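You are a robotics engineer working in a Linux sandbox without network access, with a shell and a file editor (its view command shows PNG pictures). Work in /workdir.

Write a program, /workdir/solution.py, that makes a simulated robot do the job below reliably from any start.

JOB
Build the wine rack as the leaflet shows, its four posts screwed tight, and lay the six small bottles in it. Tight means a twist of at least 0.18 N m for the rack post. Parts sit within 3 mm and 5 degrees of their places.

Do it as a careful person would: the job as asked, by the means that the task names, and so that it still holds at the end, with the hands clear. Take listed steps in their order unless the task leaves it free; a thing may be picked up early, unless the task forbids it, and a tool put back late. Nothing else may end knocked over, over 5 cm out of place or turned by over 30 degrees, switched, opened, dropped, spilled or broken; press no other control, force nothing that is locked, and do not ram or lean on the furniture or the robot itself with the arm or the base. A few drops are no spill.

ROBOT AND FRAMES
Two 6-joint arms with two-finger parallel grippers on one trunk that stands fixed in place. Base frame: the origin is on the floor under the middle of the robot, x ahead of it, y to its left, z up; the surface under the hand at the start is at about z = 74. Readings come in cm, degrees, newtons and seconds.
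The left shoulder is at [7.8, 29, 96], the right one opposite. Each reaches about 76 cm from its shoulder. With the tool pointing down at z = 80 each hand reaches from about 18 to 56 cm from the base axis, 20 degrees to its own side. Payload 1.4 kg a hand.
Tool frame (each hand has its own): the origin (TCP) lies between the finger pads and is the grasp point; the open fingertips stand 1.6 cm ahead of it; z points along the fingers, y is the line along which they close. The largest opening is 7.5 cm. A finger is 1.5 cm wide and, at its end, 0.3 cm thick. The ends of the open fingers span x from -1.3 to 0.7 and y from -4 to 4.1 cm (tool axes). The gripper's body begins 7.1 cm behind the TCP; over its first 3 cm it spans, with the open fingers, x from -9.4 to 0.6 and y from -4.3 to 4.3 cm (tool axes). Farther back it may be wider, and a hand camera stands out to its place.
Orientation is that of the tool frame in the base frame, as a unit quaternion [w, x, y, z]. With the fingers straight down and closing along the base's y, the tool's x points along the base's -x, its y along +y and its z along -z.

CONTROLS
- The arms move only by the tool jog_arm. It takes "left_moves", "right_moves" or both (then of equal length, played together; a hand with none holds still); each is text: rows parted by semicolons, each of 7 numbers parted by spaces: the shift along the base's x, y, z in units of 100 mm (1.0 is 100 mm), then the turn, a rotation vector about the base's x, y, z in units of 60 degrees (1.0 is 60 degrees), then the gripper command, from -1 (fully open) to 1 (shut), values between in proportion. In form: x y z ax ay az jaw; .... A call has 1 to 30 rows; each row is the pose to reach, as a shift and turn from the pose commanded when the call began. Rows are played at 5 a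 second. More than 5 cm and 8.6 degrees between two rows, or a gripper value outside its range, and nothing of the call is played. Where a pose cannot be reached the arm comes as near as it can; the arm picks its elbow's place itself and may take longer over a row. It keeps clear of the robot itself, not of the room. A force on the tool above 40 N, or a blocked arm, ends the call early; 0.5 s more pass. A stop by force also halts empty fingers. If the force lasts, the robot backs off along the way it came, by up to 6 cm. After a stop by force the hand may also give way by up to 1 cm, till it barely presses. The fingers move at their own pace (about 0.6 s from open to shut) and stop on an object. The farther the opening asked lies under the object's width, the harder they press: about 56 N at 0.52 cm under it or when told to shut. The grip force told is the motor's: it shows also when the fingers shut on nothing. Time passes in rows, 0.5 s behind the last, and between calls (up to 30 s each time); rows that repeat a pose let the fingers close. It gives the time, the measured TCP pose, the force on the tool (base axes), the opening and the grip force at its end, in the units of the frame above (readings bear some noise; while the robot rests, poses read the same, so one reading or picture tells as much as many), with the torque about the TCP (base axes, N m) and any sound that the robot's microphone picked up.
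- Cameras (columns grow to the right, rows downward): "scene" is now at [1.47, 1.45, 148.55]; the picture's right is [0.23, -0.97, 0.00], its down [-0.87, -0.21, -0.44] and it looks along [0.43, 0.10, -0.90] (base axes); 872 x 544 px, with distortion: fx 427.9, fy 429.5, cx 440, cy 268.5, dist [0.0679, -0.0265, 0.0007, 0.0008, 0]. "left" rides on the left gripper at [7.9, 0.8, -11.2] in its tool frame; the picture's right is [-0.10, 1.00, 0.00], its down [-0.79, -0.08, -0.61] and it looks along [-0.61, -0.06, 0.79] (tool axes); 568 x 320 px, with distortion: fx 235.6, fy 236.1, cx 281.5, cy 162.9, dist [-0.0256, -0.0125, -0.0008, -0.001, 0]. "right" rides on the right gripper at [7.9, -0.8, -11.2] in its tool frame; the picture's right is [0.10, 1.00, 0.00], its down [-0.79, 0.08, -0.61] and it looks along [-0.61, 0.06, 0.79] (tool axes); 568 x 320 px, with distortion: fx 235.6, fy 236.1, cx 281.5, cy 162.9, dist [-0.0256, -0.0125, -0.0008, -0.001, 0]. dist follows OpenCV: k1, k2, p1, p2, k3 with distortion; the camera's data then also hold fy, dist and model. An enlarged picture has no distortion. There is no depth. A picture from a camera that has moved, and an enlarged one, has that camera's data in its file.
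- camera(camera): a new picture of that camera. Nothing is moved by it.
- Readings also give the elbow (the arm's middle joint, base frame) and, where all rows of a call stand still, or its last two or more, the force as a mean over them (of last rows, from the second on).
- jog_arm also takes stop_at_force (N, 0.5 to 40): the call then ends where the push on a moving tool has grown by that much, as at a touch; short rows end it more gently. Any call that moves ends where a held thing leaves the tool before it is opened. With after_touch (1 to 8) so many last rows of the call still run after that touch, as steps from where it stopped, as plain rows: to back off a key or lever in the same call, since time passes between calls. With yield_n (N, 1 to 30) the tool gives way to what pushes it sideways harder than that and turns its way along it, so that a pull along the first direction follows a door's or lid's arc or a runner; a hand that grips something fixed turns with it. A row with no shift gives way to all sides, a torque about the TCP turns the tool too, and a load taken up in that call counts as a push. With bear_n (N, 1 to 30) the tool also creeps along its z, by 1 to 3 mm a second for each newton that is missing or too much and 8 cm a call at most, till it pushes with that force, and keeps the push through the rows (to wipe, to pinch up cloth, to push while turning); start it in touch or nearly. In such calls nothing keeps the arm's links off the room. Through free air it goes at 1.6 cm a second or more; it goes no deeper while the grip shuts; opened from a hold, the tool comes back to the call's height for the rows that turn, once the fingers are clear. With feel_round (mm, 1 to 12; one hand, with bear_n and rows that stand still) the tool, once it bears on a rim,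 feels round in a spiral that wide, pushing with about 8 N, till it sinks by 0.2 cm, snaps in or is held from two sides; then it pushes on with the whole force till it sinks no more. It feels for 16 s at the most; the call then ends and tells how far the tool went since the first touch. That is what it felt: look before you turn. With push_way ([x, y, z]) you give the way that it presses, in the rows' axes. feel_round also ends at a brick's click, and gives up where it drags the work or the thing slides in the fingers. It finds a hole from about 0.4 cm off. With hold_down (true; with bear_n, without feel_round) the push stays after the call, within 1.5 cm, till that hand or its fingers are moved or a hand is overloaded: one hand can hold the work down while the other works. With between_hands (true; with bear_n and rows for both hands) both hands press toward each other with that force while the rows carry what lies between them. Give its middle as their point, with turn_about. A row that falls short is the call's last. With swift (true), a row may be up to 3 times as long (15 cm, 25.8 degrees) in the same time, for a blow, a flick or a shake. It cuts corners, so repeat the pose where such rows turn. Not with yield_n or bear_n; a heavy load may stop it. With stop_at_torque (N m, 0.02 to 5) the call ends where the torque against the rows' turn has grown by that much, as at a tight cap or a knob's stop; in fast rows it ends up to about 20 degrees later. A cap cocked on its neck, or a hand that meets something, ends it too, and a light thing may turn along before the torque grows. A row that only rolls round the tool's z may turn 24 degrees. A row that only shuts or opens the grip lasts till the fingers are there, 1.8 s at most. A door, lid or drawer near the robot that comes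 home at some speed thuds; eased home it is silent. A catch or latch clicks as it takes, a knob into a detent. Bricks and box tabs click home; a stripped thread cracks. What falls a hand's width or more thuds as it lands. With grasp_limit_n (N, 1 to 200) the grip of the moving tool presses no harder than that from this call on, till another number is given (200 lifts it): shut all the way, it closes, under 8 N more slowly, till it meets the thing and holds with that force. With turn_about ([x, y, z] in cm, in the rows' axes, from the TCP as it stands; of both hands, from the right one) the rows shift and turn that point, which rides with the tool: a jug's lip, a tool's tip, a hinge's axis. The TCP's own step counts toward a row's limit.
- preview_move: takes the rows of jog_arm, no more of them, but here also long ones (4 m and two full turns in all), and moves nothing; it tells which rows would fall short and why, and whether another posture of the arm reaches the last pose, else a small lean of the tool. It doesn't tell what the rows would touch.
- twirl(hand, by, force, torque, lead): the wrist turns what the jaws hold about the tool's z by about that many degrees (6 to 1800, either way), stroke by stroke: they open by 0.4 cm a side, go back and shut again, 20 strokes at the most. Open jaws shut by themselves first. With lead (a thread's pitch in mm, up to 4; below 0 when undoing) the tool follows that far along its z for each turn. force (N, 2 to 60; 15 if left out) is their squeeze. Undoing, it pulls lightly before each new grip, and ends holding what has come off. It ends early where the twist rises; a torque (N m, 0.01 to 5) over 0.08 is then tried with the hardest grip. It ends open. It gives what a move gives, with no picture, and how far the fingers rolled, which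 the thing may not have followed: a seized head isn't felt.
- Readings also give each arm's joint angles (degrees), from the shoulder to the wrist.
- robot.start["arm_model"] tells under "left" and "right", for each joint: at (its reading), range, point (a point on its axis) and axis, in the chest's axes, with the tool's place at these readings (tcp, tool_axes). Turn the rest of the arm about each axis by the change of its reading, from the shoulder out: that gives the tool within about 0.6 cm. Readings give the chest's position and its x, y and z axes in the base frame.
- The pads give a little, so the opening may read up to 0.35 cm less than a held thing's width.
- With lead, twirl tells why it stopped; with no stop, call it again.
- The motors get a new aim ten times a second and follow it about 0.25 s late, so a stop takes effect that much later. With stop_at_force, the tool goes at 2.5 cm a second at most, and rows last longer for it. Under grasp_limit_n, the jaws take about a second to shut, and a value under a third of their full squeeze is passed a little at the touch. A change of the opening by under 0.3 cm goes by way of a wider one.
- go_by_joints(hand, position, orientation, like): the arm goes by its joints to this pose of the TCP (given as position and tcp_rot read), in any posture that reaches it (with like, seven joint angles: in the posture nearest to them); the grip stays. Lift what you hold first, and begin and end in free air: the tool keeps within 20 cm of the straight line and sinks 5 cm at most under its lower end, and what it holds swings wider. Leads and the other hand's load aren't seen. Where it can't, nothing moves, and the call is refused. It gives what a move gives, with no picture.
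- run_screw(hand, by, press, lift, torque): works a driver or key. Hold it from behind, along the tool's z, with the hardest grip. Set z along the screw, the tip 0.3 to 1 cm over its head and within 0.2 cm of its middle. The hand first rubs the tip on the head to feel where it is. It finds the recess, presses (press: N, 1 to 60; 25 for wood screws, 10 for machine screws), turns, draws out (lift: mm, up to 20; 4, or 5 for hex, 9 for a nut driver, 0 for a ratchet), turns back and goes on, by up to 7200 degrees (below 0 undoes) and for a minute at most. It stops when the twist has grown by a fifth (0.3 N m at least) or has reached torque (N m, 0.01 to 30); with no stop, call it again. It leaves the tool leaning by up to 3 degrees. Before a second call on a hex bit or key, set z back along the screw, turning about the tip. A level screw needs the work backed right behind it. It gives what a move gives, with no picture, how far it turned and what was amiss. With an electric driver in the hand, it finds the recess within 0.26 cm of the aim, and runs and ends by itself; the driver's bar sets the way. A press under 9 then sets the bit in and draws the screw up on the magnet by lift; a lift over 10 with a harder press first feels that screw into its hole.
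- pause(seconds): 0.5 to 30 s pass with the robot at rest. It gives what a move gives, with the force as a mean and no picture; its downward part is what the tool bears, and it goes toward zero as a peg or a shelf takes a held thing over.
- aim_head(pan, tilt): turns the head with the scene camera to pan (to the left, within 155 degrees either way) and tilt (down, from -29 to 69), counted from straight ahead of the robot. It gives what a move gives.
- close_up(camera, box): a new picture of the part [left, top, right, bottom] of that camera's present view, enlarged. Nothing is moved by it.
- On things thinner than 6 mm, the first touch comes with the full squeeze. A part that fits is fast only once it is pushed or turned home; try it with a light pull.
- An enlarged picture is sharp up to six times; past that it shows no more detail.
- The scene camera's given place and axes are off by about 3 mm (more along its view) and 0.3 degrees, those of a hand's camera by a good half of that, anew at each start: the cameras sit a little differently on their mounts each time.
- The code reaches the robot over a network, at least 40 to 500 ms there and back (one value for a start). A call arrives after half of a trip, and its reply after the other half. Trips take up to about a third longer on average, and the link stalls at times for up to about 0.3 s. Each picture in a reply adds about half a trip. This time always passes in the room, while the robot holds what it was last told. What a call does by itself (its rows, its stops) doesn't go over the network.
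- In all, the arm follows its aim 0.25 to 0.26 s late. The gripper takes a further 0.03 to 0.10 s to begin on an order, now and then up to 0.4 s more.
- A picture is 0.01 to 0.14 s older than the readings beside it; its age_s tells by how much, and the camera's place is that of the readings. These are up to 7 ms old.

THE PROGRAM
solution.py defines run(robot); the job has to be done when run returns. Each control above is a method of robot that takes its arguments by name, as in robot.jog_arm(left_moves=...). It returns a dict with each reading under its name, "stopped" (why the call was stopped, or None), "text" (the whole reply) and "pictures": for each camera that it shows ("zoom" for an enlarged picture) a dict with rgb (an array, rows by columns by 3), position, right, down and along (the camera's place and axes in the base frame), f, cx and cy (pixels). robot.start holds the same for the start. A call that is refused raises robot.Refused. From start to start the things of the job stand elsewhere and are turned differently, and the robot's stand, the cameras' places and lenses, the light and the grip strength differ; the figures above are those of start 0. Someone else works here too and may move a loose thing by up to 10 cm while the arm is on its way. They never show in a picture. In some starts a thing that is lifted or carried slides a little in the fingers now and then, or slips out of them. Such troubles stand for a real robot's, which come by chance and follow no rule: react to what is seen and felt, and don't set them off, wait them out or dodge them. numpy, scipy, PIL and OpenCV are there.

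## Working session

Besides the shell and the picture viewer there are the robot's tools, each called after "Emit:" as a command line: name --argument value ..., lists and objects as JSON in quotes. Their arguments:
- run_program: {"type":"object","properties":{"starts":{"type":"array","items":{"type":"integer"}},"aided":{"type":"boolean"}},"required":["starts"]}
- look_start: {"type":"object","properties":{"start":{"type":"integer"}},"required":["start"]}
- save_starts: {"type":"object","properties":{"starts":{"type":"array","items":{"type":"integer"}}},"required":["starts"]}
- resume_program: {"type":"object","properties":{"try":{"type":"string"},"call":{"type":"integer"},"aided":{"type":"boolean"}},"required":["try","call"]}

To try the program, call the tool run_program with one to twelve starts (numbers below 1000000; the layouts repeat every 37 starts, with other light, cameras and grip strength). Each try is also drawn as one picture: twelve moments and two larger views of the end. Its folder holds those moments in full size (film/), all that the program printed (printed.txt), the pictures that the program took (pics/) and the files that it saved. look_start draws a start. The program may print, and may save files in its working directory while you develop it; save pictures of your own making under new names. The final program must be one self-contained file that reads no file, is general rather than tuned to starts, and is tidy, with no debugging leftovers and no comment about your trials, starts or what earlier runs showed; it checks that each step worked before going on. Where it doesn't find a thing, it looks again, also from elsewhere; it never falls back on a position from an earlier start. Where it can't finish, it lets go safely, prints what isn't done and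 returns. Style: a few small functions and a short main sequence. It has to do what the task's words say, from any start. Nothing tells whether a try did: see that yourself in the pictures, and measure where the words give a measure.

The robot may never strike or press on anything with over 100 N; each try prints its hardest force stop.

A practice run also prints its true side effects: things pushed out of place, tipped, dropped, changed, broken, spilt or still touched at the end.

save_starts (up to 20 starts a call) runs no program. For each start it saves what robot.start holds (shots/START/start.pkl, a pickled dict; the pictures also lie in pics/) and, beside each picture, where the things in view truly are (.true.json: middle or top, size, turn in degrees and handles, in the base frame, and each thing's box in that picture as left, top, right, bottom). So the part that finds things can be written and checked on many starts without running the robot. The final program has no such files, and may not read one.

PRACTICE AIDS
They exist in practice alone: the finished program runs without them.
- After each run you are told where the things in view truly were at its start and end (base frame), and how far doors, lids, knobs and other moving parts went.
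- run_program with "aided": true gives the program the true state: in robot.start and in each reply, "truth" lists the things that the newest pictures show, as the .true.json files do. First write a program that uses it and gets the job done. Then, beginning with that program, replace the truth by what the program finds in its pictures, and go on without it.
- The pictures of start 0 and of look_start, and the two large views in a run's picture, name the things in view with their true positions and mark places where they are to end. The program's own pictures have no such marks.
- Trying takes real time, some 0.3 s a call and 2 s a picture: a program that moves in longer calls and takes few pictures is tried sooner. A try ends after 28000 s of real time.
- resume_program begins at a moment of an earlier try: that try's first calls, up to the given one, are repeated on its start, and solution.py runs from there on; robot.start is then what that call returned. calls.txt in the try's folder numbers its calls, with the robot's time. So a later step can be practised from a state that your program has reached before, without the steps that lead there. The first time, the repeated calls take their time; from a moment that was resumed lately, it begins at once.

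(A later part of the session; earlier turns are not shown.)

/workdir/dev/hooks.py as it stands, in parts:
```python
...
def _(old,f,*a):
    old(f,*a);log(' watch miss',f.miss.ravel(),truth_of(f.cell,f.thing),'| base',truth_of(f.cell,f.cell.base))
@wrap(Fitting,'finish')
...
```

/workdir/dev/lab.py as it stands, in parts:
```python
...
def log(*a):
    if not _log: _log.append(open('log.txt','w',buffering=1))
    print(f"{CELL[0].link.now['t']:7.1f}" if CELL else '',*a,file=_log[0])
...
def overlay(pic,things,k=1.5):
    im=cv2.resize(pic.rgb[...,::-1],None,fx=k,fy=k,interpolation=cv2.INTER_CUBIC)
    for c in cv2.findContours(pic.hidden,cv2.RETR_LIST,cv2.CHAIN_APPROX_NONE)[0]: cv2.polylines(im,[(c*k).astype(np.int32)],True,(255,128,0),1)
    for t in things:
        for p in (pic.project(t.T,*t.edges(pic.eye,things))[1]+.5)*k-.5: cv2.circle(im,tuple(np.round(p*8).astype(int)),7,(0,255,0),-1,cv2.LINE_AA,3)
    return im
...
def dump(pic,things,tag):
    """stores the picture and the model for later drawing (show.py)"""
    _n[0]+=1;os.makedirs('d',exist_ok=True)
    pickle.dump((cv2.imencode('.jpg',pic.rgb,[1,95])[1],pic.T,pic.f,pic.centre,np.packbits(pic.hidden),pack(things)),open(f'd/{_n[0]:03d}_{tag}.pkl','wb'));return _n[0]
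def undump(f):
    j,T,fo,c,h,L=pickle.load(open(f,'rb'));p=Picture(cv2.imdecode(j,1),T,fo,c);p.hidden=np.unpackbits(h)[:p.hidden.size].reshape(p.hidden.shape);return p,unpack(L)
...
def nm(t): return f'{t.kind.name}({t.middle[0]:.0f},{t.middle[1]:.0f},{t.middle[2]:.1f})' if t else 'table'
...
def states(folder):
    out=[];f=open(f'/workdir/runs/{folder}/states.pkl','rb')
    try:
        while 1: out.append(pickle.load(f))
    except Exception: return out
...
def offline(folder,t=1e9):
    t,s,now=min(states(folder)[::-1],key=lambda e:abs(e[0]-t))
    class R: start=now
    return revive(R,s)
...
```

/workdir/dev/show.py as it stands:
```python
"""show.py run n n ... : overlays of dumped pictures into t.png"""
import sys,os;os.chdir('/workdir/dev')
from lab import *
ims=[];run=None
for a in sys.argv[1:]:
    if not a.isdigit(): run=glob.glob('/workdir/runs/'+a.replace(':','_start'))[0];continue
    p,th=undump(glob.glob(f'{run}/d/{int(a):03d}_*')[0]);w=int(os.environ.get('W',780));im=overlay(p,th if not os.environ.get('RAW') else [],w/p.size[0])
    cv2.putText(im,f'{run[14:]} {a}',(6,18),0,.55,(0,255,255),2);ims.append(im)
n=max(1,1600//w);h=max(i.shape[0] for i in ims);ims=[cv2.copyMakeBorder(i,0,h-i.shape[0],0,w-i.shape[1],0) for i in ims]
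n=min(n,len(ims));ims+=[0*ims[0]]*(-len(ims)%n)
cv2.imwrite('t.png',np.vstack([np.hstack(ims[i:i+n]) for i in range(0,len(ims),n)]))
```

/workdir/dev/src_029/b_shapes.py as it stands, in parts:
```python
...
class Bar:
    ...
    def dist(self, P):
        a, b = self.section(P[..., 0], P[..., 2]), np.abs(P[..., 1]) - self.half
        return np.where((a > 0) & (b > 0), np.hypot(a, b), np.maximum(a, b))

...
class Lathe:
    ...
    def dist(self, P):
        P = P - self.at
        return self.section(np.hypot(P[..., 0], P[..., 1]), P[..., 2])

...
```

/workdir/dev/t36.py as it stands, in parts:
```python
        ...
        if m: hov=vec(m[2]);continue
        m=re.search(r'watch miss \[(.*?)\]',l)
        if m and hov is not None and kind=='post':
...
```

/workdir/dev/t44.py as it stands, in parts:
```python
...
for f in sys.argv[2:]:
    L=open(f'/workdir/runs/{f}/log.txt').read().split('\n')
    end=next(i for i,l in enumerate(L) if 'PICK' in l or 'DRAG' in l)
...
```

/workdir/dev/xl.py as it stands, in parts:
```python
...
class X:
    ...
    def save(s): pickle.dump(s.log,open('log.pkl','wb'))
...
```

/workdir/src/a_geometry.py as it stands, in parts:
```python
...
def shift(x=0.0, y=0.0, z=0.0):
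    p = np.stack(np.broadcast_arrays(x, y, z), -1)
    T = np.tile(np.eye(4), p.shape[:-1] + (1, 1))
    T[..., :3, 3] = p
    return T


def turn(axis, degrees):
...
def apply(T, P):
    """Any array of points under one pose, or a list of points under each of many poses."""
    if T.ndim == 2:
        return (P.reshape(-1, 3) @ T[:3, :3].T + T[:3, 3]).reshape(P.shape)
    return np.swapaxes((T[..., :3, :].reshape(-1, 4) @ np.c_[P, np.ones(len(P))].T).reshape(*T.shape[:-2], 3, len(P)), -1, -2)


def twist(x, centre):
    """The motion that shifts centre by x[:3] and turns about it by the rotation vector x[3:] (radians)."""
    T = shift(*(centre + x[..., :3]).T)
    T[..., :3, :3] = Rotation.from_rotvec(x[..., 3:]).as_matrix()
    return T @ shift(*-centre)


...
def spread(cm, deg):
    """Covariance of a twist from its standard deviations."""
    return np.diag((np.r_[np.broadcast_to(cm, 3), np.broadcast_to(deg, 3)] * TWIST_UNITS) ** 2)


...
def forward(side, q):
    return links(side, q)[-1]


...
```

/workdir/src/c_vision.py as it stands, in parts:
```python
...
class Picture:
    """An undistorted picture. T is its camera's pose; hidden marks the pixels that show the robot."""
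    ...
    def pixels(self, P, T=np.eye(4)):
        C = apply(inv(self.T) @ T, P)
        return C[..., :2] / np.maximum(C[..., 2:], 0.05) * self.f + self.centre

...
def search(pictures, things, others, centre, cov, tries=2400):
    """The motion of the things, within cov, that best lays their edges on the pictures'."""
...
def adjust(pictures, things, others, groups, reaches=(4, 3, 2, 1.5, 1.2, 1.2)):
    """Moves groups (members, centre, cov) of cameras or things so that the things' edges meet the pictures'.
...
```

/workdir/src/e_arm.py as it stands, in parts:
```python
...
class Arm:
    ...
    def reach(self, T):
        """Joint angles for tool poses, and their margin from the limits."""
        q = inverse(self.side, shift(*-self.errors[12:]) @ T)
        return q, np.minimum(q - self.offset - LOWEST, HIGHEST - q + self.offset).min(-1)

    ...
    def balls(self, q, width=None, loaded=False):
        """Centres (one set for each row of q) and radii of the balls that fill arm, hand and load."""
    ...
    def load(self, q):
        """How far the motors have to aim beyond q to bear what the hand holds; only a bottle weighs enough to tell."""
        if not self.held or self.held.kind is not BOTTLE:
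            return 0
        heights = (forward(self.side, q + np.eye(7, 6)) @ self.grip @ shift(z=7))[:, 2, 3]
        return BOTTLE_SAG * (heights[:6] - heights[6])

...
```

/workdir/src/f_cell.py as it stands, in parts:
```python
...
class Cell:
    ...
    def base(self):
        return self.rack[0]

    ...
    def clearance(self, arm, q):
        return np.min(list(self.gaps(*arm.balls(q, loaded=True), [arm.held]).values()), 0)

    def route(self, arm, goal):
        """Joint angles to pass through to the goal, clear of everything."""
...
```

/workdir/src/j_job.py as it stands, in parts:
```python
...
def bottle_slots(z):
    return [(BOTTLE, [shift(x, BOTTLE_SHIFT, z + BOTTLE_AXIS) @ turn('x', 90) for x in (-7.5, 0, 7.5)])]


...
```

Emit:
resume_program --try "runs/031_start33" --call 30 --aided true

```text
start 33: the program ran to its end; ended at 114 s after 10 calls; force stops 0; side effects: none; picture: runs/032_start33/film.png
truly, at the start (base frame, cm): slate base middle [40.6, -8.7, 76.1], turned -92.0 degrees; neck rail middle [40.0, 13.5, 76.6], turned 0.0 degrees; bottle rail middle [40.0, 18.7, 76.2], turned 0.0 degrees; cross tie middle [48.5, 24.5, 75.4], turned 0.0 degrees; small merlot bottle middle [34.1, 45.1, 83.2], turned 37.0 degrees; small merlot bottle middle [42.0, 49.6, 76.3], turned 2.0 degrees; small merlot bottle middle [50.8, 36.8, 84.0], turned -153.0 degrees; neck rail middle [40.0, -28.5, 76.6], turned 0.0 degrees; bottle rail middle [40.0, -33.7, 76.2], turned 0.0 degrees; cross tie middle [61.3, -37.7, 74.6], turned -80.0 degrees; small merlot bottle middle [25.9, -42.8, 84.0], turned -26.0 degrees; small merlot bottle middle [45.1, -51.0, 84.0], turned -130.0 degrees; small merlot bottle middle [55.5,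 -16.5, 83.2], turned -176.0 degrees; rack post middle [43.8, 30.2, 79.8], turned 163.0 degrees; rack post middle [23.8, 43.2, 79.0], turned 52.0 degrees; rack post middle [59.6, -55.8, 79.0], turned 10.0 degrees
truly, at the end (base frame, cm): slate base middle [40.6, -8.7, 76.1], turned -92.0 degrees; neck rail middle [40.0, 13.5, 76.6], turned 0.0 degrees; bottle rail middle [40.0, 18.7, 76.2], turned 0.0 degrees; cross tie middle [48.5, 24.5, 75.4], turned 0.0 degrees; small merlot bottle middle [34.1, 45.1, 83.2], turned 37.0 degrees; small merlot bottle middle [42.0, 49.6, 76.3], turned 2.0 degrees; small merlot bottle middle [50.8, 36.8, 84.0], turned -153.0 degrees; neck rail middle [40.0, -28.5, 76.6], turned 0.0 degrees; bottle rail middle [40.0, -33.7, 76.2], turned 0.0 degrees; cross tie middle [61.3, -37.7, 74.6], turned -80.0 degrees; small merlot bottle middle [25.9, -42.8, 84.0], turned -26.0 degrees; small merlot bottle middle [45.1, -51.0, 84.0], turned -130.0 degrees; small merlot bottle middle [53.5, -5.2, 76.4], turned -170.0 degrees; rack post middle [43.8, 30.2, 79.8], turned 163.0 degrees; rack post middle [23.8, 43.2, 79.0], turned 52.0 degrees; rack post middle [59.6, -55.8, 79.0], turned 10.0 degrees
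restored 75.1 75.3
(np.float64(0.9994078692938122), array([ 36.64,  47.09, 111.59, -33.27, 146.37, -85.91]))
```

```bash
cd /workdir/dev; cut -c1-260 ../runs/032_start33/log.txt; python3 - <<'E'
from lab import *
LT,out=pickle.load(open('../runs/032_start33/leaf.pkl','rb'));ims=[]
for rgb,T,f,c in out:
    p=Picture(rgb,T,f,c);s=60
    v,u=np.mgrid[:12*s,:17*s];P=np.stack([-3-v/s,-2-u/s,0*u+.4],-1)
    m=p.pixels(apply(LT,P)).astype(np.float32);ims.append(cv2.remap(rgb[...,::-1],m[...,0],m[...,1],cv2.INTER_CUBIC));print(f/norm(T[:3,3]-LT[:3,3]))
pickle.dump(ims,open('leafims.pkl','wb'))
cv2.imwrite('t.png',cv2.resize(np.hstack([ims[0],ims[-1]]),None,fx=.75,fy=.75,interpolation=cv2.INTER_AREA))
E
```

```text
   85.8    move r 1 [-11.15 -55.25 105.44] err [ 0.02  0.04  0.03 -0.06  0.02  0.21] dq [-0.01 -0.14  0.09 -0.01 -0.07 -0.21] sag [-0.14 -0.29 -0.01 -0.08 -0.08 -0.11] lag [0.2  1.1  0.69 0.67 0.98 0.92]
   99.7    move r 9 [ 53.41 -15.21  85.65] err [-0.13 -0.04  0.12 -0.05  0.27  0.12] dq [ 0.04 -0.53  0.4   0.46 -0.14  0.1 ] sag [-0.16 -0.02 -0.22 -0.31 -0.01 -0.16] lag [0.2  1.25 0.8  0.8  1.01 0.94]
   99.7  look r 1 ok moved [ 0.15 -0.13 -0.06 -0.5   0.64  0.05] off [ 0.37 -0.27  0.3   2.37  1.14 -0.33] [ 0.86  0.43 -0.08] sup 0.88 362
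  113.6    move r 8 [-11.28 -55.48 105.31] err [-0.23 -0.32 -0.06 -0.25  0.31  0.14] dq [ 0.06  0.47 -0.38 -0.48  0.09 -0.1 ] sag [-0.19 -0.25 -0.03 -0.07 -0.06 -0.11] lag [0.23 1.37 0.72 0.93 1.03 0.97]
18.314960673981286
36.30163905850393
40.022764055777316
```

View /workdir/dev/t.png

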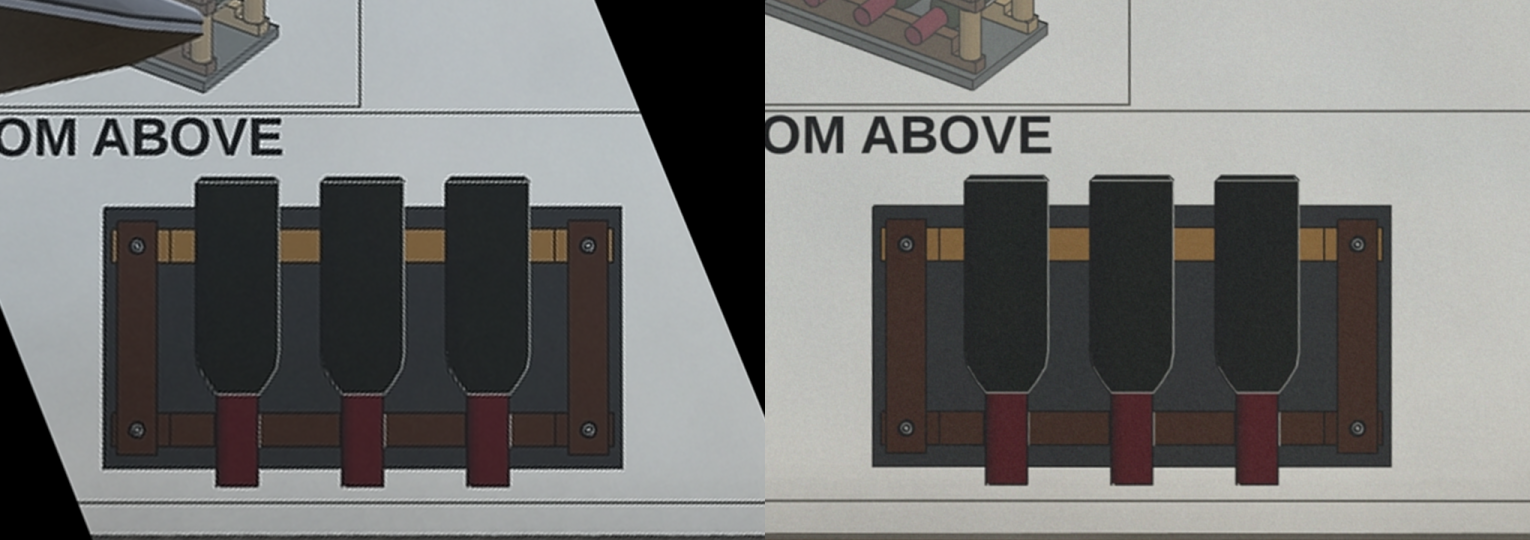

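View /workdir/runs/032_start33/film.png

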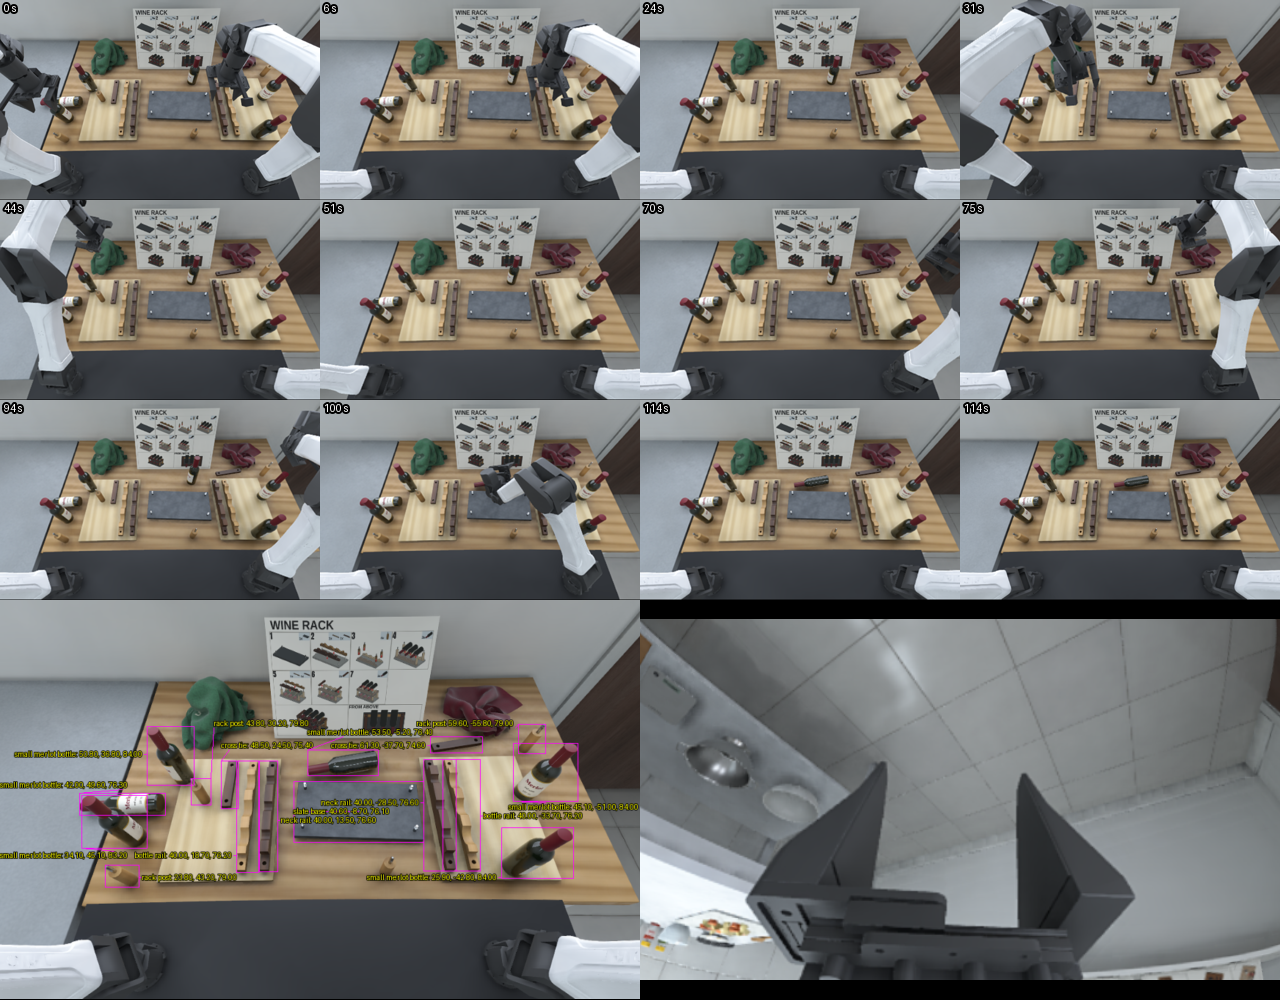

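```bash
cd /workdir/dev; cat > t48.py <<'E'
from lab import *
import lab;lab.log=lambda *a:0
c=offline('032_start33',85.8);L=c.all(LEAFLET)[0];arm=c.arms[1]
mid=apply(L.T,np.array([-9.5,-10.5,0.4]));best=None
for k in range(6000):
    cam=shift(*mid)@twist(np.r_[0,0,0,RNG.normal(size=3)*.5],np.zeros(3))@shift(*-L.T[:3,3])@L.T@turn('x',180)@shift(z=-RNG.uniform(22,40))
    T=cam@turn('y',-12)@inv(HAND_CAMERA);q,m=arm.reach(T)
    if m>4 and c.clearance(arm,q)>2:
        s=cam[:3,2]@-L.T[:3,2]
        if not best or s>best[0]: best=s,q
print(best)
b=min(c.all(BOTTLE),key=lambda t:norm(t.middle-[55.5,-16.5,83]));print(nm(b))
path=[arm.q]+c.route(arm,best[1])
for a,z in zip(path[:-1],path[1:]):
    for q in np.linspace(a,z,4)[1:]:
        C,r=arm.balls(q);g=b.dist(C,30)-r;T=forward(-1,q);i=g.argmin()
        print(q.round(),T[:3,3].round(1),'gap %.1f'%g[i],apply(inv(T),C[i]-arm.errors[12:]).round(1),r[i].round(1))
    print()
E
python3 t48.py | tail -22; cat ../runs/032_start33/calls.txt | tail -11 | tr '\n' ';'
```

```text
[ -8.  32. 104.  -8. 132. -57.] [ 53.1 -50.4  92.4] gap 4.5 [ 0.3  4.2 -1.2] 0.5

[ -7.  32. 104.  -8. 132. -57.] [ 53.3 -49.8  92.2] gap 4.6 [  8.8  -0.8 -12.3] 2.4
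[ -6.  32. 105.  -8. 132. -58.] [ 53.4 -49.2  92. ] gap 4.6 [  8.8  -0.8 -12.3] 2.4
[ -5.  32. 105.  -9. 132. -58.] [ 53.6 -48.6  91.8] gap 4.6 [  8.8  -0.8 -12.3] 2.4

[  1.  34. 108. -13. 135. -63.] [ 54.4 -43.3  90.4] gap 6.2 [ -4.4   0.  -12. ] 3.8
[  8.  36. 111. -16. 138. -67.] [ 54.6 -38.1  89.1] gap 6.0 [ -4.4   0.  -16.6] 4.0
[ 15.  37. 113. -20. 140. -72.] [ 54.1 -32.9  87.8] gap 5.5 [ -2.   -1.8 -19. ] 4.5

[ 16.  37. 113. -20. 140. -72.] [ 54.  -32.7  87.8] gap 5.5 [ -2.   -1.8 -19. ] 4.5
[ 16.  37. 114. -20. 140. -72.] [ 54.  -32.5  87.8] gap 5.5 [ -2.   -1.8 -19. ] 4.5
[ 16.  38. 114. -20. 140. -72.] [ 54.  -32.3  87.7] gap 5.5 [ -2.   -1.8 -19. ] 4.5

[ 18.  37. 114. -21. 141. -73.] [ 53.8 -31.2  88. ] gap 5.5 [ -1.9  -1.8 -18.9] 4.5
[ 19.  37. 114. -21. 142. -75.] [ 53.7 -30.1  88.2] gap 5.5 [ -1.8  -1.7 -18.9] 4.5
[ 21.  37. 115. -22. 143. -76.] [ 53.5 -29.   88.5] gap 5.5 [ -1.8  -1.7 -18.8] 4.5

[ 26.  41. 114. -26. 144. -79.] [ 53.8 -24.5  87.5] gap 6.5 [  4.9  -2.8 -23.6] 5.5
[ 31.  44. 113. -29. 145. -83.] [ 53.5 -20.   86.6] gap 6.9 [-0.3  4.7 -5. ] 1.1
[ 37.  47. 112. -33. 146. -86.] [ 52.8 -15.5  85.6] gap 7.0 [ 21.   -9.9 -33.9] 6.0

30 75.3 s close_up;31 81.9 s jog_arm;32 85.8 s jog_arm;33 93.9 s jog_arm;34 99.7 s jog_arm;35 99.9 s close_up;36 100.5 s close_up;37 100.9 s close_up;38 108.0 s jog_arm;39 113.6 s jog_arm;40 113.8 s close_up;
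```

```bash
cd /workdir/dev; python3 t48.py | sed -n 2p; for r in 030 031; do grep -E " find |ADDED|WEEDED" ../runs/${r}_start33/log.txt | cut -c1-900; done; W=1500 python3 show.py 031:33 1
```

```text
bottle(45,-51,84.0)
   14.0  find 1 4.3s ['base(41,-9,76.1) 0.79', 'leaflet(73,-7,87.2) 0.98', 'board(40,25,74.4) 1.00', 'board(41,-40,74.4) 0.91', 'bottle(46,-51,84.0) 0.93', 'bottle(51,37,84.0) 0.89', 'bottle(34,45,83.2) 0.81', 'bottle(26,-43,84.0) 0.80', 'bottle(56,-16,83.2) 0.79', 'bottle(41,50,76.5) 0.72', 'neck rail(41,-29,76.6) 0.85', 'neck rail(40,14,76.6) 0.91', 'bottle rail(41,-34,76.2) 0.84', 'bottle rail(40,19,76.2) 0.93', 'cross tie(48,25,75.4) 0.98', 'cross tie(62,-38,74.6) 0.98', 'post(61,-56,79.0) 0.98', 'post(23,43,79.0) 0.93', 'post(44,30,79.8) 0.98', 'post(25,-14,79.0) 0.96'] lacking []
   14.1  find 1 5.1s ['base(41,-9,76.1) 0.80', 'leaflet(73,-7,87.2) 0.91', 'board(40,25,74.4) 1.00', 'board(41,-40,74.4) 0.92', 'bottle(46,-51,84.0) 0.91', 'bottle(51,37,84.0) 0.89', 'bottle(34,45,83.2) 0.82', 'bottle(26,-43,84.0) 0.80', 'neck rail(41,-29,76.6) 0.85', 'neck rail(40,14,76.6) 0.91', 'bottle rail(40,19,76.2) 0.94', 'bottle rail(41,-34,76.2) 0.84', 'cross tie(48,25,75.4) 0.98', 'cross tie(62,-38,74.6) 0.98', 'post(61,-56,79.0) 0.98', 'post(23,43,79.0) 0.94', 'post(44,30,79.8) 0.98', 'post(25,-14,79.0) 0.96'] lacking ['bottle']
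   14.1  find 5 0.6 0.6s ['bottle(41,50,76.5) 0.83'] lacking ['bottle']
   14.1  ADDED ['bottle(41,50,76.4) true-model [ 0.83 -0.18 -0.14] yaw 2.0 tilt 91'] lacking ['bottle']
   32.3  find 8 0.6 0.6s [] lacking ['bottle']
   38.4  find 10 0.6 0.6s [] lacking ['bottle']
   43.5  find 12 0.6 0.3s ['bottle(56,-31,77.3) 0.62'] lacking []
   63.8  find 15 0.6 0.5s [] lacking ['bottle']
   69.9  find 17 0.6 0.5s [] lacking ['bottle']
   75.1  find 19 0.6 0.3s ['bottle(56,-16,83.2) 0.88'] lacking []
   75.1  ADDED ['bottle(56,-16,82.9) true-model [-0.03 -0.49  0.28] yaw -176.0 tilt 0'] lacking []
```

View /workdir/dev/t.png

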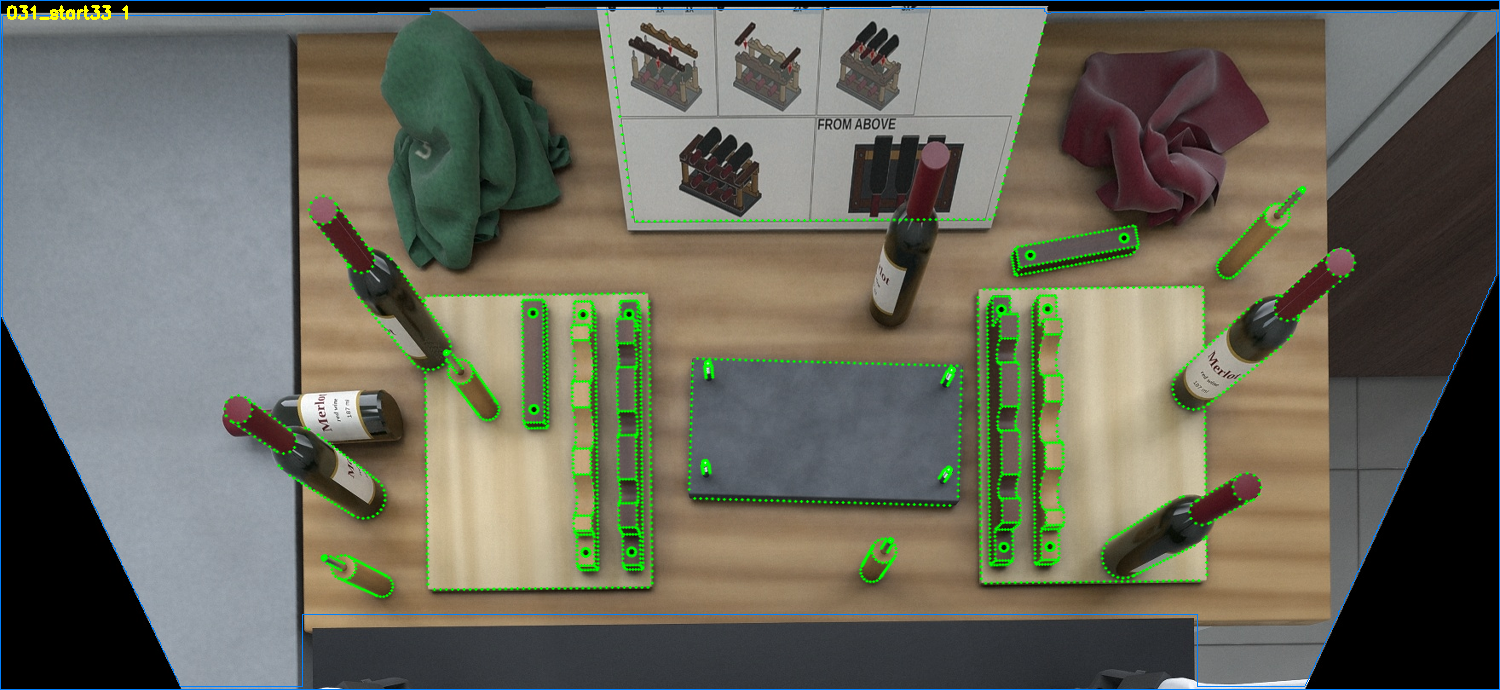

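```bash
cd /workdir/dev; cat > ev3.py <<'E'
from lab import *
import re
R=[]
for f in sys.argv[1:]:
    S=states(f);L=open(f'/workdir/runs/{f}/log.txt').read().split('\n');ts=np.array([s[0] for s in S])
    aim=9.62 if f<'028' else 9.52
    num=lambda s:np.array(s.split(),float)
    for i,l in enumerate(L):
        m=re.search(r'FINISH bottle\((.*?)\) miss \[(.*?)\] true-model \[(.*?)\].*base true-model \[(.*?)\] yaw (\S+)',l)
        if not m: continue
        w=next(x for x in L[i::-1] if 'watch miss' in x);wm=num(re.search(r'miss \[(.*?)\]',w)[1]);pk=next(x for x in L[i::-1] if 'PICK' in x).split()
        t=float(l.split()[0]);k=np.searchsorted(ts,t+.2);tr=S[min(k,len(S)-1)][2]['truth'];b=[r for r in tr if r['name']=='slate base']
        if not b: continue
        c=offline(f,t);B=c.base.T.copy();B[:2,3]=b[0]['centre'][:2]
        mid=num(m[1].replace(',',' '));r=min((r for r in tr if 'merlot' in r['name']),key=lambda r:norm(mid-r['centre']))
        p=apply(inv(B),np.array(r['centre']))
        if abs(p[1])<1: R.append((aim,wm[[1,4]].mean(),num(m[2])[[1,4]].mean(),p[1]-(aim-9.25),p[2]>10,int(pk[6][1:]),pk[4]=='l',p[0]))
R=np.array(R);np.save('ev3.npy',R)
E
cd ../runs; A=$(ls -d 029_* 027_*); cd ../dev; python3 ev3.py $A; python3 - <<'E'
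import numpy as np
np.set_printoptions(precision=2,suppress=True)
R=np.load('ev3.npy')
def st(n,X): print(n,len(X),'watch %.2f±%.2f finish %.2f±%.2f true %.2f±%.2f  true-watch %.2f±%.2f true-finish %.2f±%.2f'%(*[v for c in (X[:,1],X[:,2],X[:,3],X[:,3]-X[:,1],X[:,3]-X[:,2]) for v in (c.mean(),c.std())],))
st('027',R[R[:,0]>9.6]);st('029',R[R[:,0]<9.6]);st('low',R[R[:,4]==0]);st('up',R[R[:,4]==1]);st('l',R[R[:,6]==1]);st('r',R[R[:,6]==0])
for g in np.unique(R[:,5]): st(f'g{g:.0f}',R[R[:,5]==g])
E
```

```text
027 63 watch 0.03±0.08 finish 0.02±0.06 true 0.06±0.14  true-watch 0.04±0.12 true-finish 0.04±0.11
029 54 watch 0.01±0.08 finish 0.03±0.06 true 0.09±0.12  true-watch 0.09±0.10 true-finish 0.06±0.11
low 63 watch 0.02±0.07 finish 0.02±0.05 true 0.08±0.12  true-watch 0.06±0.11 true-finish 0.06±0.09
up 54 watch 0.01±0.09 finish 0.03±0.07 true 0.08±0.15  true-watch 0.06±0.12 true-finish 0.04±0.13
l 59 watch 0.03±0.08 finish 0.03±0.05 true 0.11±0.13  true-watch 0.08±0.11 true-finish 0.08±0.11
r 58 watch 0.01±0.08 finish 0.03±0.07 true 0.05±0.13  true-watch 0.04±0.11 true-finish 0.02±0.11
g0 13 watch 0.06±0.05 finish 0.03±0.08 true 0.06±0.11  true-watch 0.00±0.09 true-finish 0.03±0.13
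g2 44 watch 0.02±0.07 finish 0.01±0.05 true 0.07±0.12  true-watch 0.04±0.11 true-finish 0.06±0.10
g4 57 watch 0.01±0.09 finish 0.04±0.06 true 0.10±0.13  true-watch 0.09±0.11 true-finish 0.06±0.11
g6 3 watch -0.10±0.02 finish -0.07±0.02 true -0.09±0.15  true-watch 0.00±0.13 true-finish -0.03±0.14
```

```bash
cd /workdir/dev; cat > ev4.py <<'E'
"""dataset: pictures at the last watch and at the finish of each bottle, with the truth"""
from lab import *
import re
R=[]
for f in sys.argv[1:]:
    S=states(f);L=open(f'/workdir/runs/{f}/log.txt').read().split('\n');ts=np.array([s[0] for s in S])
    num=lambda s:np.array(s.split(),float)
    for i,l in enumerate(L):
        m=re.search(r'FINISH bottle\((.*?)\) miss \[(.*?)\]',l)
        if not m: continue
        iw=next(j for j in range(i,0,-1) if 'watch miss' in L[j])
        rec=dict(f=f)
        for key,j in (('finish',i),('watch',iw)):
            tl=next(x for x in L[j::-1] if re.search(r'track \d+ \d+ bottle',x)).split()
            t=float(tl[0]);k=np.searchsorted(ts,t+.06);tr=S[min(k,len(S)-1)][2]['truth'];b=[r for r in tr if r['name']=='slate base']
            if not b: break
            c=offline(f,t);B=c.base.T.copy();B[:2,3]=b[0]['centre'][:2]
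            mid=num(m[1].replace(',',' '));r=min((r for r in tr if 'merlot' in r['name']),key=lambda r:norm(mid-r['centre']))
            rec[key]=dict(files=[glob.glob(f'/workdir/runs/{f}/d/{int(n):03d}_*')[0] for n in tl[2:4]],true=apply(inv(B),np.array(r['centre'])),mid=mid,B=c.base.T,t=t,grip=[a.grip for a in c.arms])
        else:
            if abs(rec['finish']['true'][1])<1: R.append(rec)
pickle.dump(R,open('bottles.pkl','wb'));print(len(R))
d=np.array([r['finish']['true']-r['watch']['true'] for r in R]);print(d.mean(0),d.std(0))
E
cd ../runs; A=$(ls -d 029_* 027_*); cd ../dev; python3 ev4.py $A; cat > ev5.py <<'E'
from lab import *
import lab;lab.log=lambda *a:0
R=pickle.load(open('bottles.pkl','rb'));out=[]
slots=[s for z in (SLAB,UPPER) for s in bottle_slots(z)[0][1]]
for r in R:
    e=r[sys.argv[1]];(near,th),(above,_)=map(undump,e['files']);B=[t for t in th if t.kind is BASE][0].T
    b=min((t for t in th if t.kind is BOTTLE),key=lambda t:norm(t.middle-e['mid']));p=apply(inv(B),b.middle)
    slot=min(slots,key=lambda s:norm(apply(s,BOTTLE.middle)-p));row=[e['true'][1],p[1],p[2]>10]
    A=np.kron(np.eye(2),B[:3,:3])
    for pics,cov in (([near,above],spread([.03,.3,.03],.1)),([above],spread([.03,.3,.01],.1)),([near],spread([.03,.3,.01],.1)),([near,above],spread(.3,1))):
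        b.T=B@shift(y=p[1]-apply(slot,BOTTLE.middle)[1])@slot
        x,c=adjust(pics,[b],th,[([b],b.middle,A@cov@A.T)],(6,4,3,2,1.5,1.2));row.append(apply(inv(B),b.middle)[1])
    out.append(row)
O=np.array(out);np.save(f'ev5{sys.argv[1]}.npy',O)
for n,k in (('old',1),('both',3),('head',4),('hand',5),('free',6)):
    d=O[:,k]-O[:,0];print(sys.argv[1],n,*['%.2f±%.3f max %.2f |'%(x.mean(),x.std(),np.abs(x-x.mean()).max()) for x in (d,d[O[:,2]==0],d[O[:,2]==1])])
E
python3 ev5.py finish > o1.txt & python3 ev5.py watch; wait; cat o1.txt
```

```text
117
[ 0.01  0.   -0.04] [0.06 0.05 0.06]
watch old -0.11±0.117 max 0.39 | -0.10±0.103 max 0.26 | -0.12±0.132 max 0.38 |
watch both -0.07±0.114 max 0.35 | -0.07±0.119 max 0.35 | -0.08±0.106 max 0.32 |
watch head -0.05±0.114 max 0.34 | -0.03±0.110 max 0.37 | -0.08±0.113 max 0.35 |
watch hand -0.10±0.125 max 0.42 | -0.10±0.131 max 0.42 | -0.09±0.116 max 0.23 |
watch free -0.11±0.121 max 0.40 | -0.10±0.104 max 0.27 | -0.12±0.138 max 0.39 |
finish old -0.08±0.125 max 0.59 | -0.09±0.104 max 0.22 | -0.07±0.144 max 0.58 |
finish both -0.07±0.097 max 0.42 | -0.07±0.078 max 0.19 | -0.08±0.116 max 0.41 |
finish head -0.05±0.117 max 0.45 | -0.03±0.095 max 0.22 | -0.07±0.135 max 0.47 |
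finish hand -0.10±0.108 max 0.39 | -0.10±0.080 max 0.20 | -0.11±0.132 max 0.38 |
finish free -0.07±0.134 max 0.57 | -0.08±0.114 max 0.24 | -0.06±0.153 max 0.56 |
```

```bash
cd /workdir/dev; python3 - <<'E'
import pickle,numpy as np
np.set_printoptions(precision=2,suppress=True,linewidth=200)
R=pickle.load(open('bottles.pkl','rb'));O=np.load('ev5finish.npy');W=np.load('ev5watch.npy')
d=O[:,3]-O[:,0];F=np.array([r['f'] for r in R])
print(np.corrcoef([O[:,4]-O[:,0],O[:,5]-O[:,0],W[:,4]-W[:,0],W[:,5]-W[:,0]]))
res=[]
for f in np.unique(F):
    i=np.flatnonzero(F==f);res+=list(d[i]-d[i].mean());print(f,' '.join(f"{R[k]['finish']['true'][0]:+.0f}{'u' if O[k,2] else 'l'}:{d[k]:+.2f}" for k in i),' yaw %.1f'%np.degrees(np.arctan2(R[i[0]]['finish']['B'][1,0],R[i[0]]['finish']['B'][0,0])))
print(np.std(res)*1.1)
E
```

```text
[[1.   0.7  0.71 0.53]
 [0.7  1.   0.61 0.59]
 [0.71 0.61 1.   0.58]
 [0.53 0.59 0.58 1.  ]]
027_start16 +0l:+0.01 -8l:-0.11 +7l:-0.01  yaw -91.2
027_start19 +0l:-0.08 +8l:-0.11 -7l:+0.05 +8u:-0.25 -7u:-0.09 +0u:-0.06  yaw -79.2
027_start20 +0l:-0.05 +8l:-0.08 -7l:-0.21 +0u:-0.04 -7u:-0.25 +8u:-0.00  yaw -92.2
027_start21 +0l:-0.21 +8l:-0.15 -7l:-0.22 +0u:-0.23 -7u:-0.49 +8u:-0.19  yaw -85.6
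027_start22 +0l:-0.00 -7l:-0.18 +8l:+0.04 +0u:-0.09 +8u:+0.10 -7u:-0.16  yaw -84.6
027_start23 -0l:-0.08 -8l:-0.01 +8l:-0.09 +0u:-0.14 +8u:-0.12 -7u:-0.14  yaw -95.2
027_start24 +0l:-0.03 -8l:-0.15 +8l:-0.00 +0u:-0.09 +8u:+0.03 -7u:-0.07  yaw -91.4
027_start27 +0l:-0.15 +8l:-0.12 -7l:-0.10 +0u:-0.03 -7u:-0.00 +8u:-0.02  yaw -90.5
027_start30 -0l:-0.11 -8l:-0.18 +7l:-0.11 +0u:-0.18 +8u:-0.07 -8u:-0.15  yaw -90.6
027_start35 +8l:-0.12 +0l:-0.03 -7l:-0.14 +0u:-0.10 -7u:-0.26 +8u:-0.06  yaw -95.0
027_start88 -0l:-0.16 -7l:-0.10 +7l:-0.06 -0u:-0.12 -8u:-0.34 +7u:-0.04  yaw -99.0
029_start111 -0l:-0.07 -8l:+0.04 +7l:-0.05 +0u:+0.04 +7u:+0.01 -7u:-0.00  yaw -85.8
029_start112 +0l:+0.04 +8l:-0.06 -7l:-0.03  yaw -90.7
029_start114 +0l:-0.08 -7l:-0.16 +8l:+0.01 +0u:-0.01 -7u:-0.05 +8u:+0.05  yaw -88.3
029_start124 -0l:-0.05 -8l:-0.08 +7l:-0.02 -0u:-0.07 -8u:-0.17 +7u:+0.03  yaw -94.5
029_start127 -0l:+0.01 -8l:-0.12 +7l:-0.05 +0u:-0.01 -7u:-0.04 +8u:+0.03  yaw -91.3
029_start136 -0l:+0.06 +7l:+0.03 -8l:+0.02 -0u:+0.09 +7u:+0.16 -8u:+0.04  yaw -91.6
029_start137 +0l:-0.08 +8l:-0.06 -8l:-0.04  yaw -90.0
029_start32 -0l:-0.04 -8l:-0.00 +7l:-0.06 -0u:-0.03 -7u:-0.07 +7u:-0.06  yaw -82.7
029_start33 -0l:+0.00 +7l:+0.12 -8l:-0.19 -0u:-0.01 +7u:+0.12 -7u:-0.09  yaw -91.5
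029_start36 -0l:-0.18 -8l:-0.22 +7l:-0.14 -0u:-0.15 -8u:-0.21 +7u:-0.16  yaw -92.4
0.07726796066344392
```

```bash
cd /workdir/dev; cat > ev6.py <<'E'
from lab import *
R=pickle.load(open('bottles.pkl','rb'));cache={};rows=[]
for r in R:
    if r['f'] not in cache: cache={r['f']:states(r['f'])}
    S=cache[r['f']];ts=np.array([s[0] for s in S])
    for key in ('finish','watch'):
        e=r[key];tr=S[min(np.searchsorted(ts,e['t']+.06),len(S)-1)][2]['truth'];B=e['B']
        P=np.array([apply(inv(B),np.array(x['centre']))[:2] for x in tr if x['name'] in('slate base','rack post')]);N=np.r_[STUDS[:,:2],[[0,0]]]
        N=N[norm(P[:,None]-N,axis=2).argmin(1)];ok=norm(P-N,axis=1)<1.5;P,N=P[ok],N[ok]
        A=np.r_[np.c_[np.ones(len(N)),0*N[:,0],-N[:,1]],np.c_[0*N[:,0],np.ones(len(N)),N[:,0]]];x=np.linalg.lstsq(A,np.r_[(P-N)[:,0],(P-N)[:,1]],rcond=None)[0]
        Bt=B@shift(x[0],x[1])@turn('z',np.degrees(x[2]));b=min((q for q in tr if 'merlot' in q['name']),key=lambda q:norm(e['mid']-q['centre']))
        e['true2']=apply(inv(Bt),np.array(b['centre']));e['yawerr']=np.degrees(x[2]);e['n']=len(P)
pickle.dump(R,open('bottles.pkl','wb'))
O=np.load('ev5finish.npy');W=np.load('ev5watch.npy');T=np.array([r['finish']['true2'] for r in R]);TW=np.array([r['watch']['true2'] for r in R]);F=np.array([r['f'] for r in R])
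y=np.array([r['finish']['yawerr'] for r in R]);print('yaw err',y.mean(),y.std(),np.mean([r['finish']['n'] for r in R]))
aim=np.where(F<'028',.37,.27)
e=T[:,1]-aim;print('true-aim %.3f %.3f'%(e.mean(),e.std()),np.sort(e)[[0,1,2,-3,-2,-1]])
for name,X,TT in(('finish',O,T),('watch',W,TW)):
  for n,k in (('old',1),('both',3),('head',4),('hand',5),('free',6)):
    d=X[:,k]-TT[:,1];print(name,n,*['%.2f±%.3f |'%(x.mean(),x.std()) for x in (d,d[O[:,2]==0],d[O[:,2]==1],d[T[:,0]<-3],d[abs(T[:,0])<3],d[T[:,0]>3])],'max %.2f'%np.abs(d-d.mean()).max())
E
python3 ev6.py
```

```text
yaw err -0.2135654314301583 0.32740260699809826 4.0256410256410255
true-aim 0.069 0.119 [-0.27 -0.26 -0.19  0.32  0.35  0.35]
finish old -0.07±0.106 | -0.09±0.092 | -0.05±0.117 | -0.10±0.103 | -0.03±0.122 | -0.07±0.073 | max 0.55
finish both -0.07±0.069 | -0.07±0.055 | -0.06±0.083 | -0.09±0.086 | -0.05±0.052 | -0.06±0.061 | max 0.32
finish head -0.04±0.091 | -0.03±0.078 | -0.05±0.102 | -0.06±0.109 | -0.01±0.096 | -0.05±0.050 | max 0.40
finish hand -0.09±0.081 | -0.09±0.059 | -0.09±0.100 | -0.09±0.080 | -0.07±0.074 | -0.12±0.081 | max 0.28
finish free -0.06±0.117 | -0.08±0.102 | -0.04±0.130 | -0.09±0.129 | -0.03±0.128 | -0.07±0.079 | max 0.53
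watch old -0.10±0.094 | -0.10±0.084 | -0.10±0.104 | -0.13±0.094 | -0.10±0.092 | -0.09±0.091 | max 0.28
watch both -0.06±0.094 | -0.06±0.105 | -0.06±0.079 | -0.08±0.102 | -0.05±0.101 | -0.06±0.073 | max 0.34
watch head -0.05±0.094 | -0.03±0.096 | -0.07±0.087 | -0.05±0.101 | -0.04±0.104 | -0.05±0.072 | max 0.27
watch hand -0.09±0.108 | -0.10±0.119 | -0.08±0.090 | -0.11±0.090 | -0.07±0.110 | -0.10±0.116 | max 0.40
watch free -0.10±0.096 | -0.10±0.086 | -0.10±0.108 | -0.13±0.097 | -0.08±0.101 | -0.09±0.084 | max 0.28
```

```bash
cd /workdir/dev; cat > ev7.py <<'E'
from lab import *
import lab;lab.log=lambda *a:0
R=pickle.load(open('bottles.pkl','rb'));out=[]
slots=[s for z in (SLAB,UPPER) for s in bottle_slots(z)[0][1]]
V={'z.05 p.3':spread([.05,.3,.05],[.3,.1,.3]),'z.03 p1':spread([.03,.3,.03],[1,.1,.3]),'z.02 p.1':spread([.1,.3,.02],[.1,.1,.5]),'z.01 all':spread([.1,.3,.01],[.7,.1,.5]),'hard':spread([.01,.3,.01],.05)}
for r in R:
    e=r[sys.argv[1]];(near,th),(above,_)=map(undump,e['files']);B=[t for t in th if t.kind is BASE][0].T
    b=min((t for t in th if t.kind is BOTTLE),key=lambda t:norm(t.middle-e['mid']));p=apply(inv(B),b.middle);T0=b.T
    slot=min(slots,key=lambda s:norm(apply(s,BOTTLE.middle)-p));row=[e['true2'][1],p[1],p[2]>10,(p-apply(slot,BOTTLE.middle))[2],np.degrees((inv(B)@T0)[2,2])]
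    A=np.kron(np.eye(2),B[:3,:3])
    for cov in V.values():
        b.T=B@shift(y=p[1]-apply(slot,BOTTLE.middle)[1])@slot
        x,c=adjust([near,above],[b],th,[([b],b.middle,A@cov@A.T)],(6,4,3,2,1.5,1.2));row.append(apply(inv(B),b.middle)[1])
    out.append(row)
O=np.array(out);np.save(f'ev7{sys.argv[1]}.npy',O)
for k,n in enumerate(V):
    d=O[:,k+5]-O[:,0];print(sys.argv[1],n,*['%.2f±%.3f max %.2f |'%(x.mean(),x.std(),np.abs(x-x.mean()).max()) for x in (d,d[O[:,2]==0],d[O[:,2]==1])])
d=O[:,1]-O[:,0];print('z',O[:,3].mean(),O[:,3].std(),'pitch',O[:,4].mean(),O[:,4].std(),np.corrcoef([d,O[:,3],O[:,4],O[:,-1]-O[:,0]]))
E
python3 ev7.py finish > o1.txt & python3 ev7.py watch; wait; cat o1.txt
```

```text
watch z.05 p.3 -0.08±0.088 max 0.27 | -0.08±0.094 max 0.28 | -0.07±0.080 max 0.19 |
watch z.03 p1 -0.08±0.095 max 0.35 | -0.08±0.105 max 0.36 | -0.07±0.081 max 0.18 |
watch z.02 p.1 -0.07±0.096 max 0.39 | -0.07±0.102 max 0.39 | -0.06±0.088 max 0.25 |
watch z.01 all -0.08±0.097 max 0.34 | -0.08±0.109 max 0.34 | -0.07±0.079 max 0.18 |
watch hard -0.07±0.093 max 0.27 | -0.06±0.101 max 0.27 | -0.07±0.081 max 0.24 |
z 0.018050654536437186 0.08527123639810054 pitch 0.0609533351372224 0.5170353620881695 [[ 1.   -0.39 -0.11  0.59]
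 [-0.39  1.   -0.44  0.15]
 [-0.11 -0.44  1.   -0.12]
 [ 0.59  0.15 -0.12  1.  ]]
finish z.05 p.3 -0.06±0.070 max 0.28 | -0.07±0.054 max 0.13 | -0.06±0.085 max 0.29 |
finish z.03 p1 -0.12±0.071 max 0.21 | -0.13±0.065 max 0.14 | -0.11±0.077 max 0.22 |
finish z.02 p.1 -0.06±0.078 max 0.44 | -0.07±0.050 max 0.11 | -0.05±0.100 max 0.43 |
finish z.01 all -0.11±0.087 max 0.55 | -0.12±0.066 max 0.16 | -0.10±0.105 max 0.53 |
finish hard -0.06±0.083 max 0.43 | -0.07±0.069 max 0.19 | -0.05±0.096 max 0.42 |
z -0.05996614860707392 0.06876708534047153 pitch 0.7517012302917526 0.35046306238376446 [[ 1.   -0.75 -0.32  0.76]
 [-0.75  1.    0.25 -0.32]
 [-0.32  0.25  1.   -0.04]
 [ 0.76 -0.32 -0.04  1.  ]]
```

```bash
cd /workdir/dev; python3 - <<'E'
from lab import *
R=pickle.load(open('bottles.pkl','rb'));O=np.load('ev7watch.npy');F=np.load('ev7finish.npy');d=O[:,5]-O[:,0]+.08;e=F[:,5]-F[:,0]+.065
ims=[]
for k,key in [(np.argsort(d)[0],'watch'),(np.argsort(d)[-1],'watch'),(np.argsort(e)[0],'finish')]:
    print(R[k]['f'],d[k],e[k]);row=[]
    for f in R[k][key]['files']:
        p,th=undump(f);im=overlay(p,th,1.2)
        if p.size[0]>600:
            u=(p.pixels(R[k][key]['mid'][None])[0]*1.2).astype(int);im=cv2.copyMakeBorder(im,300,300,400,400,0)[u[1]+300-192:u[1]+300+192,u[0]+400-341:u[0]+400+341]
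        row.append(cv2.resize(im,(682,384)))
    ims.append(np.hstack(row))
cv2.imwrite('t.png',np.vstack(ims))
E
```

```text
027_start27 -0.21832712261492843 -0.07071704431326736
027_start27 0.27636142388265655 -0.06362751342877487
027_start21 -0.12137653748812312 -0.28131192178226655
```

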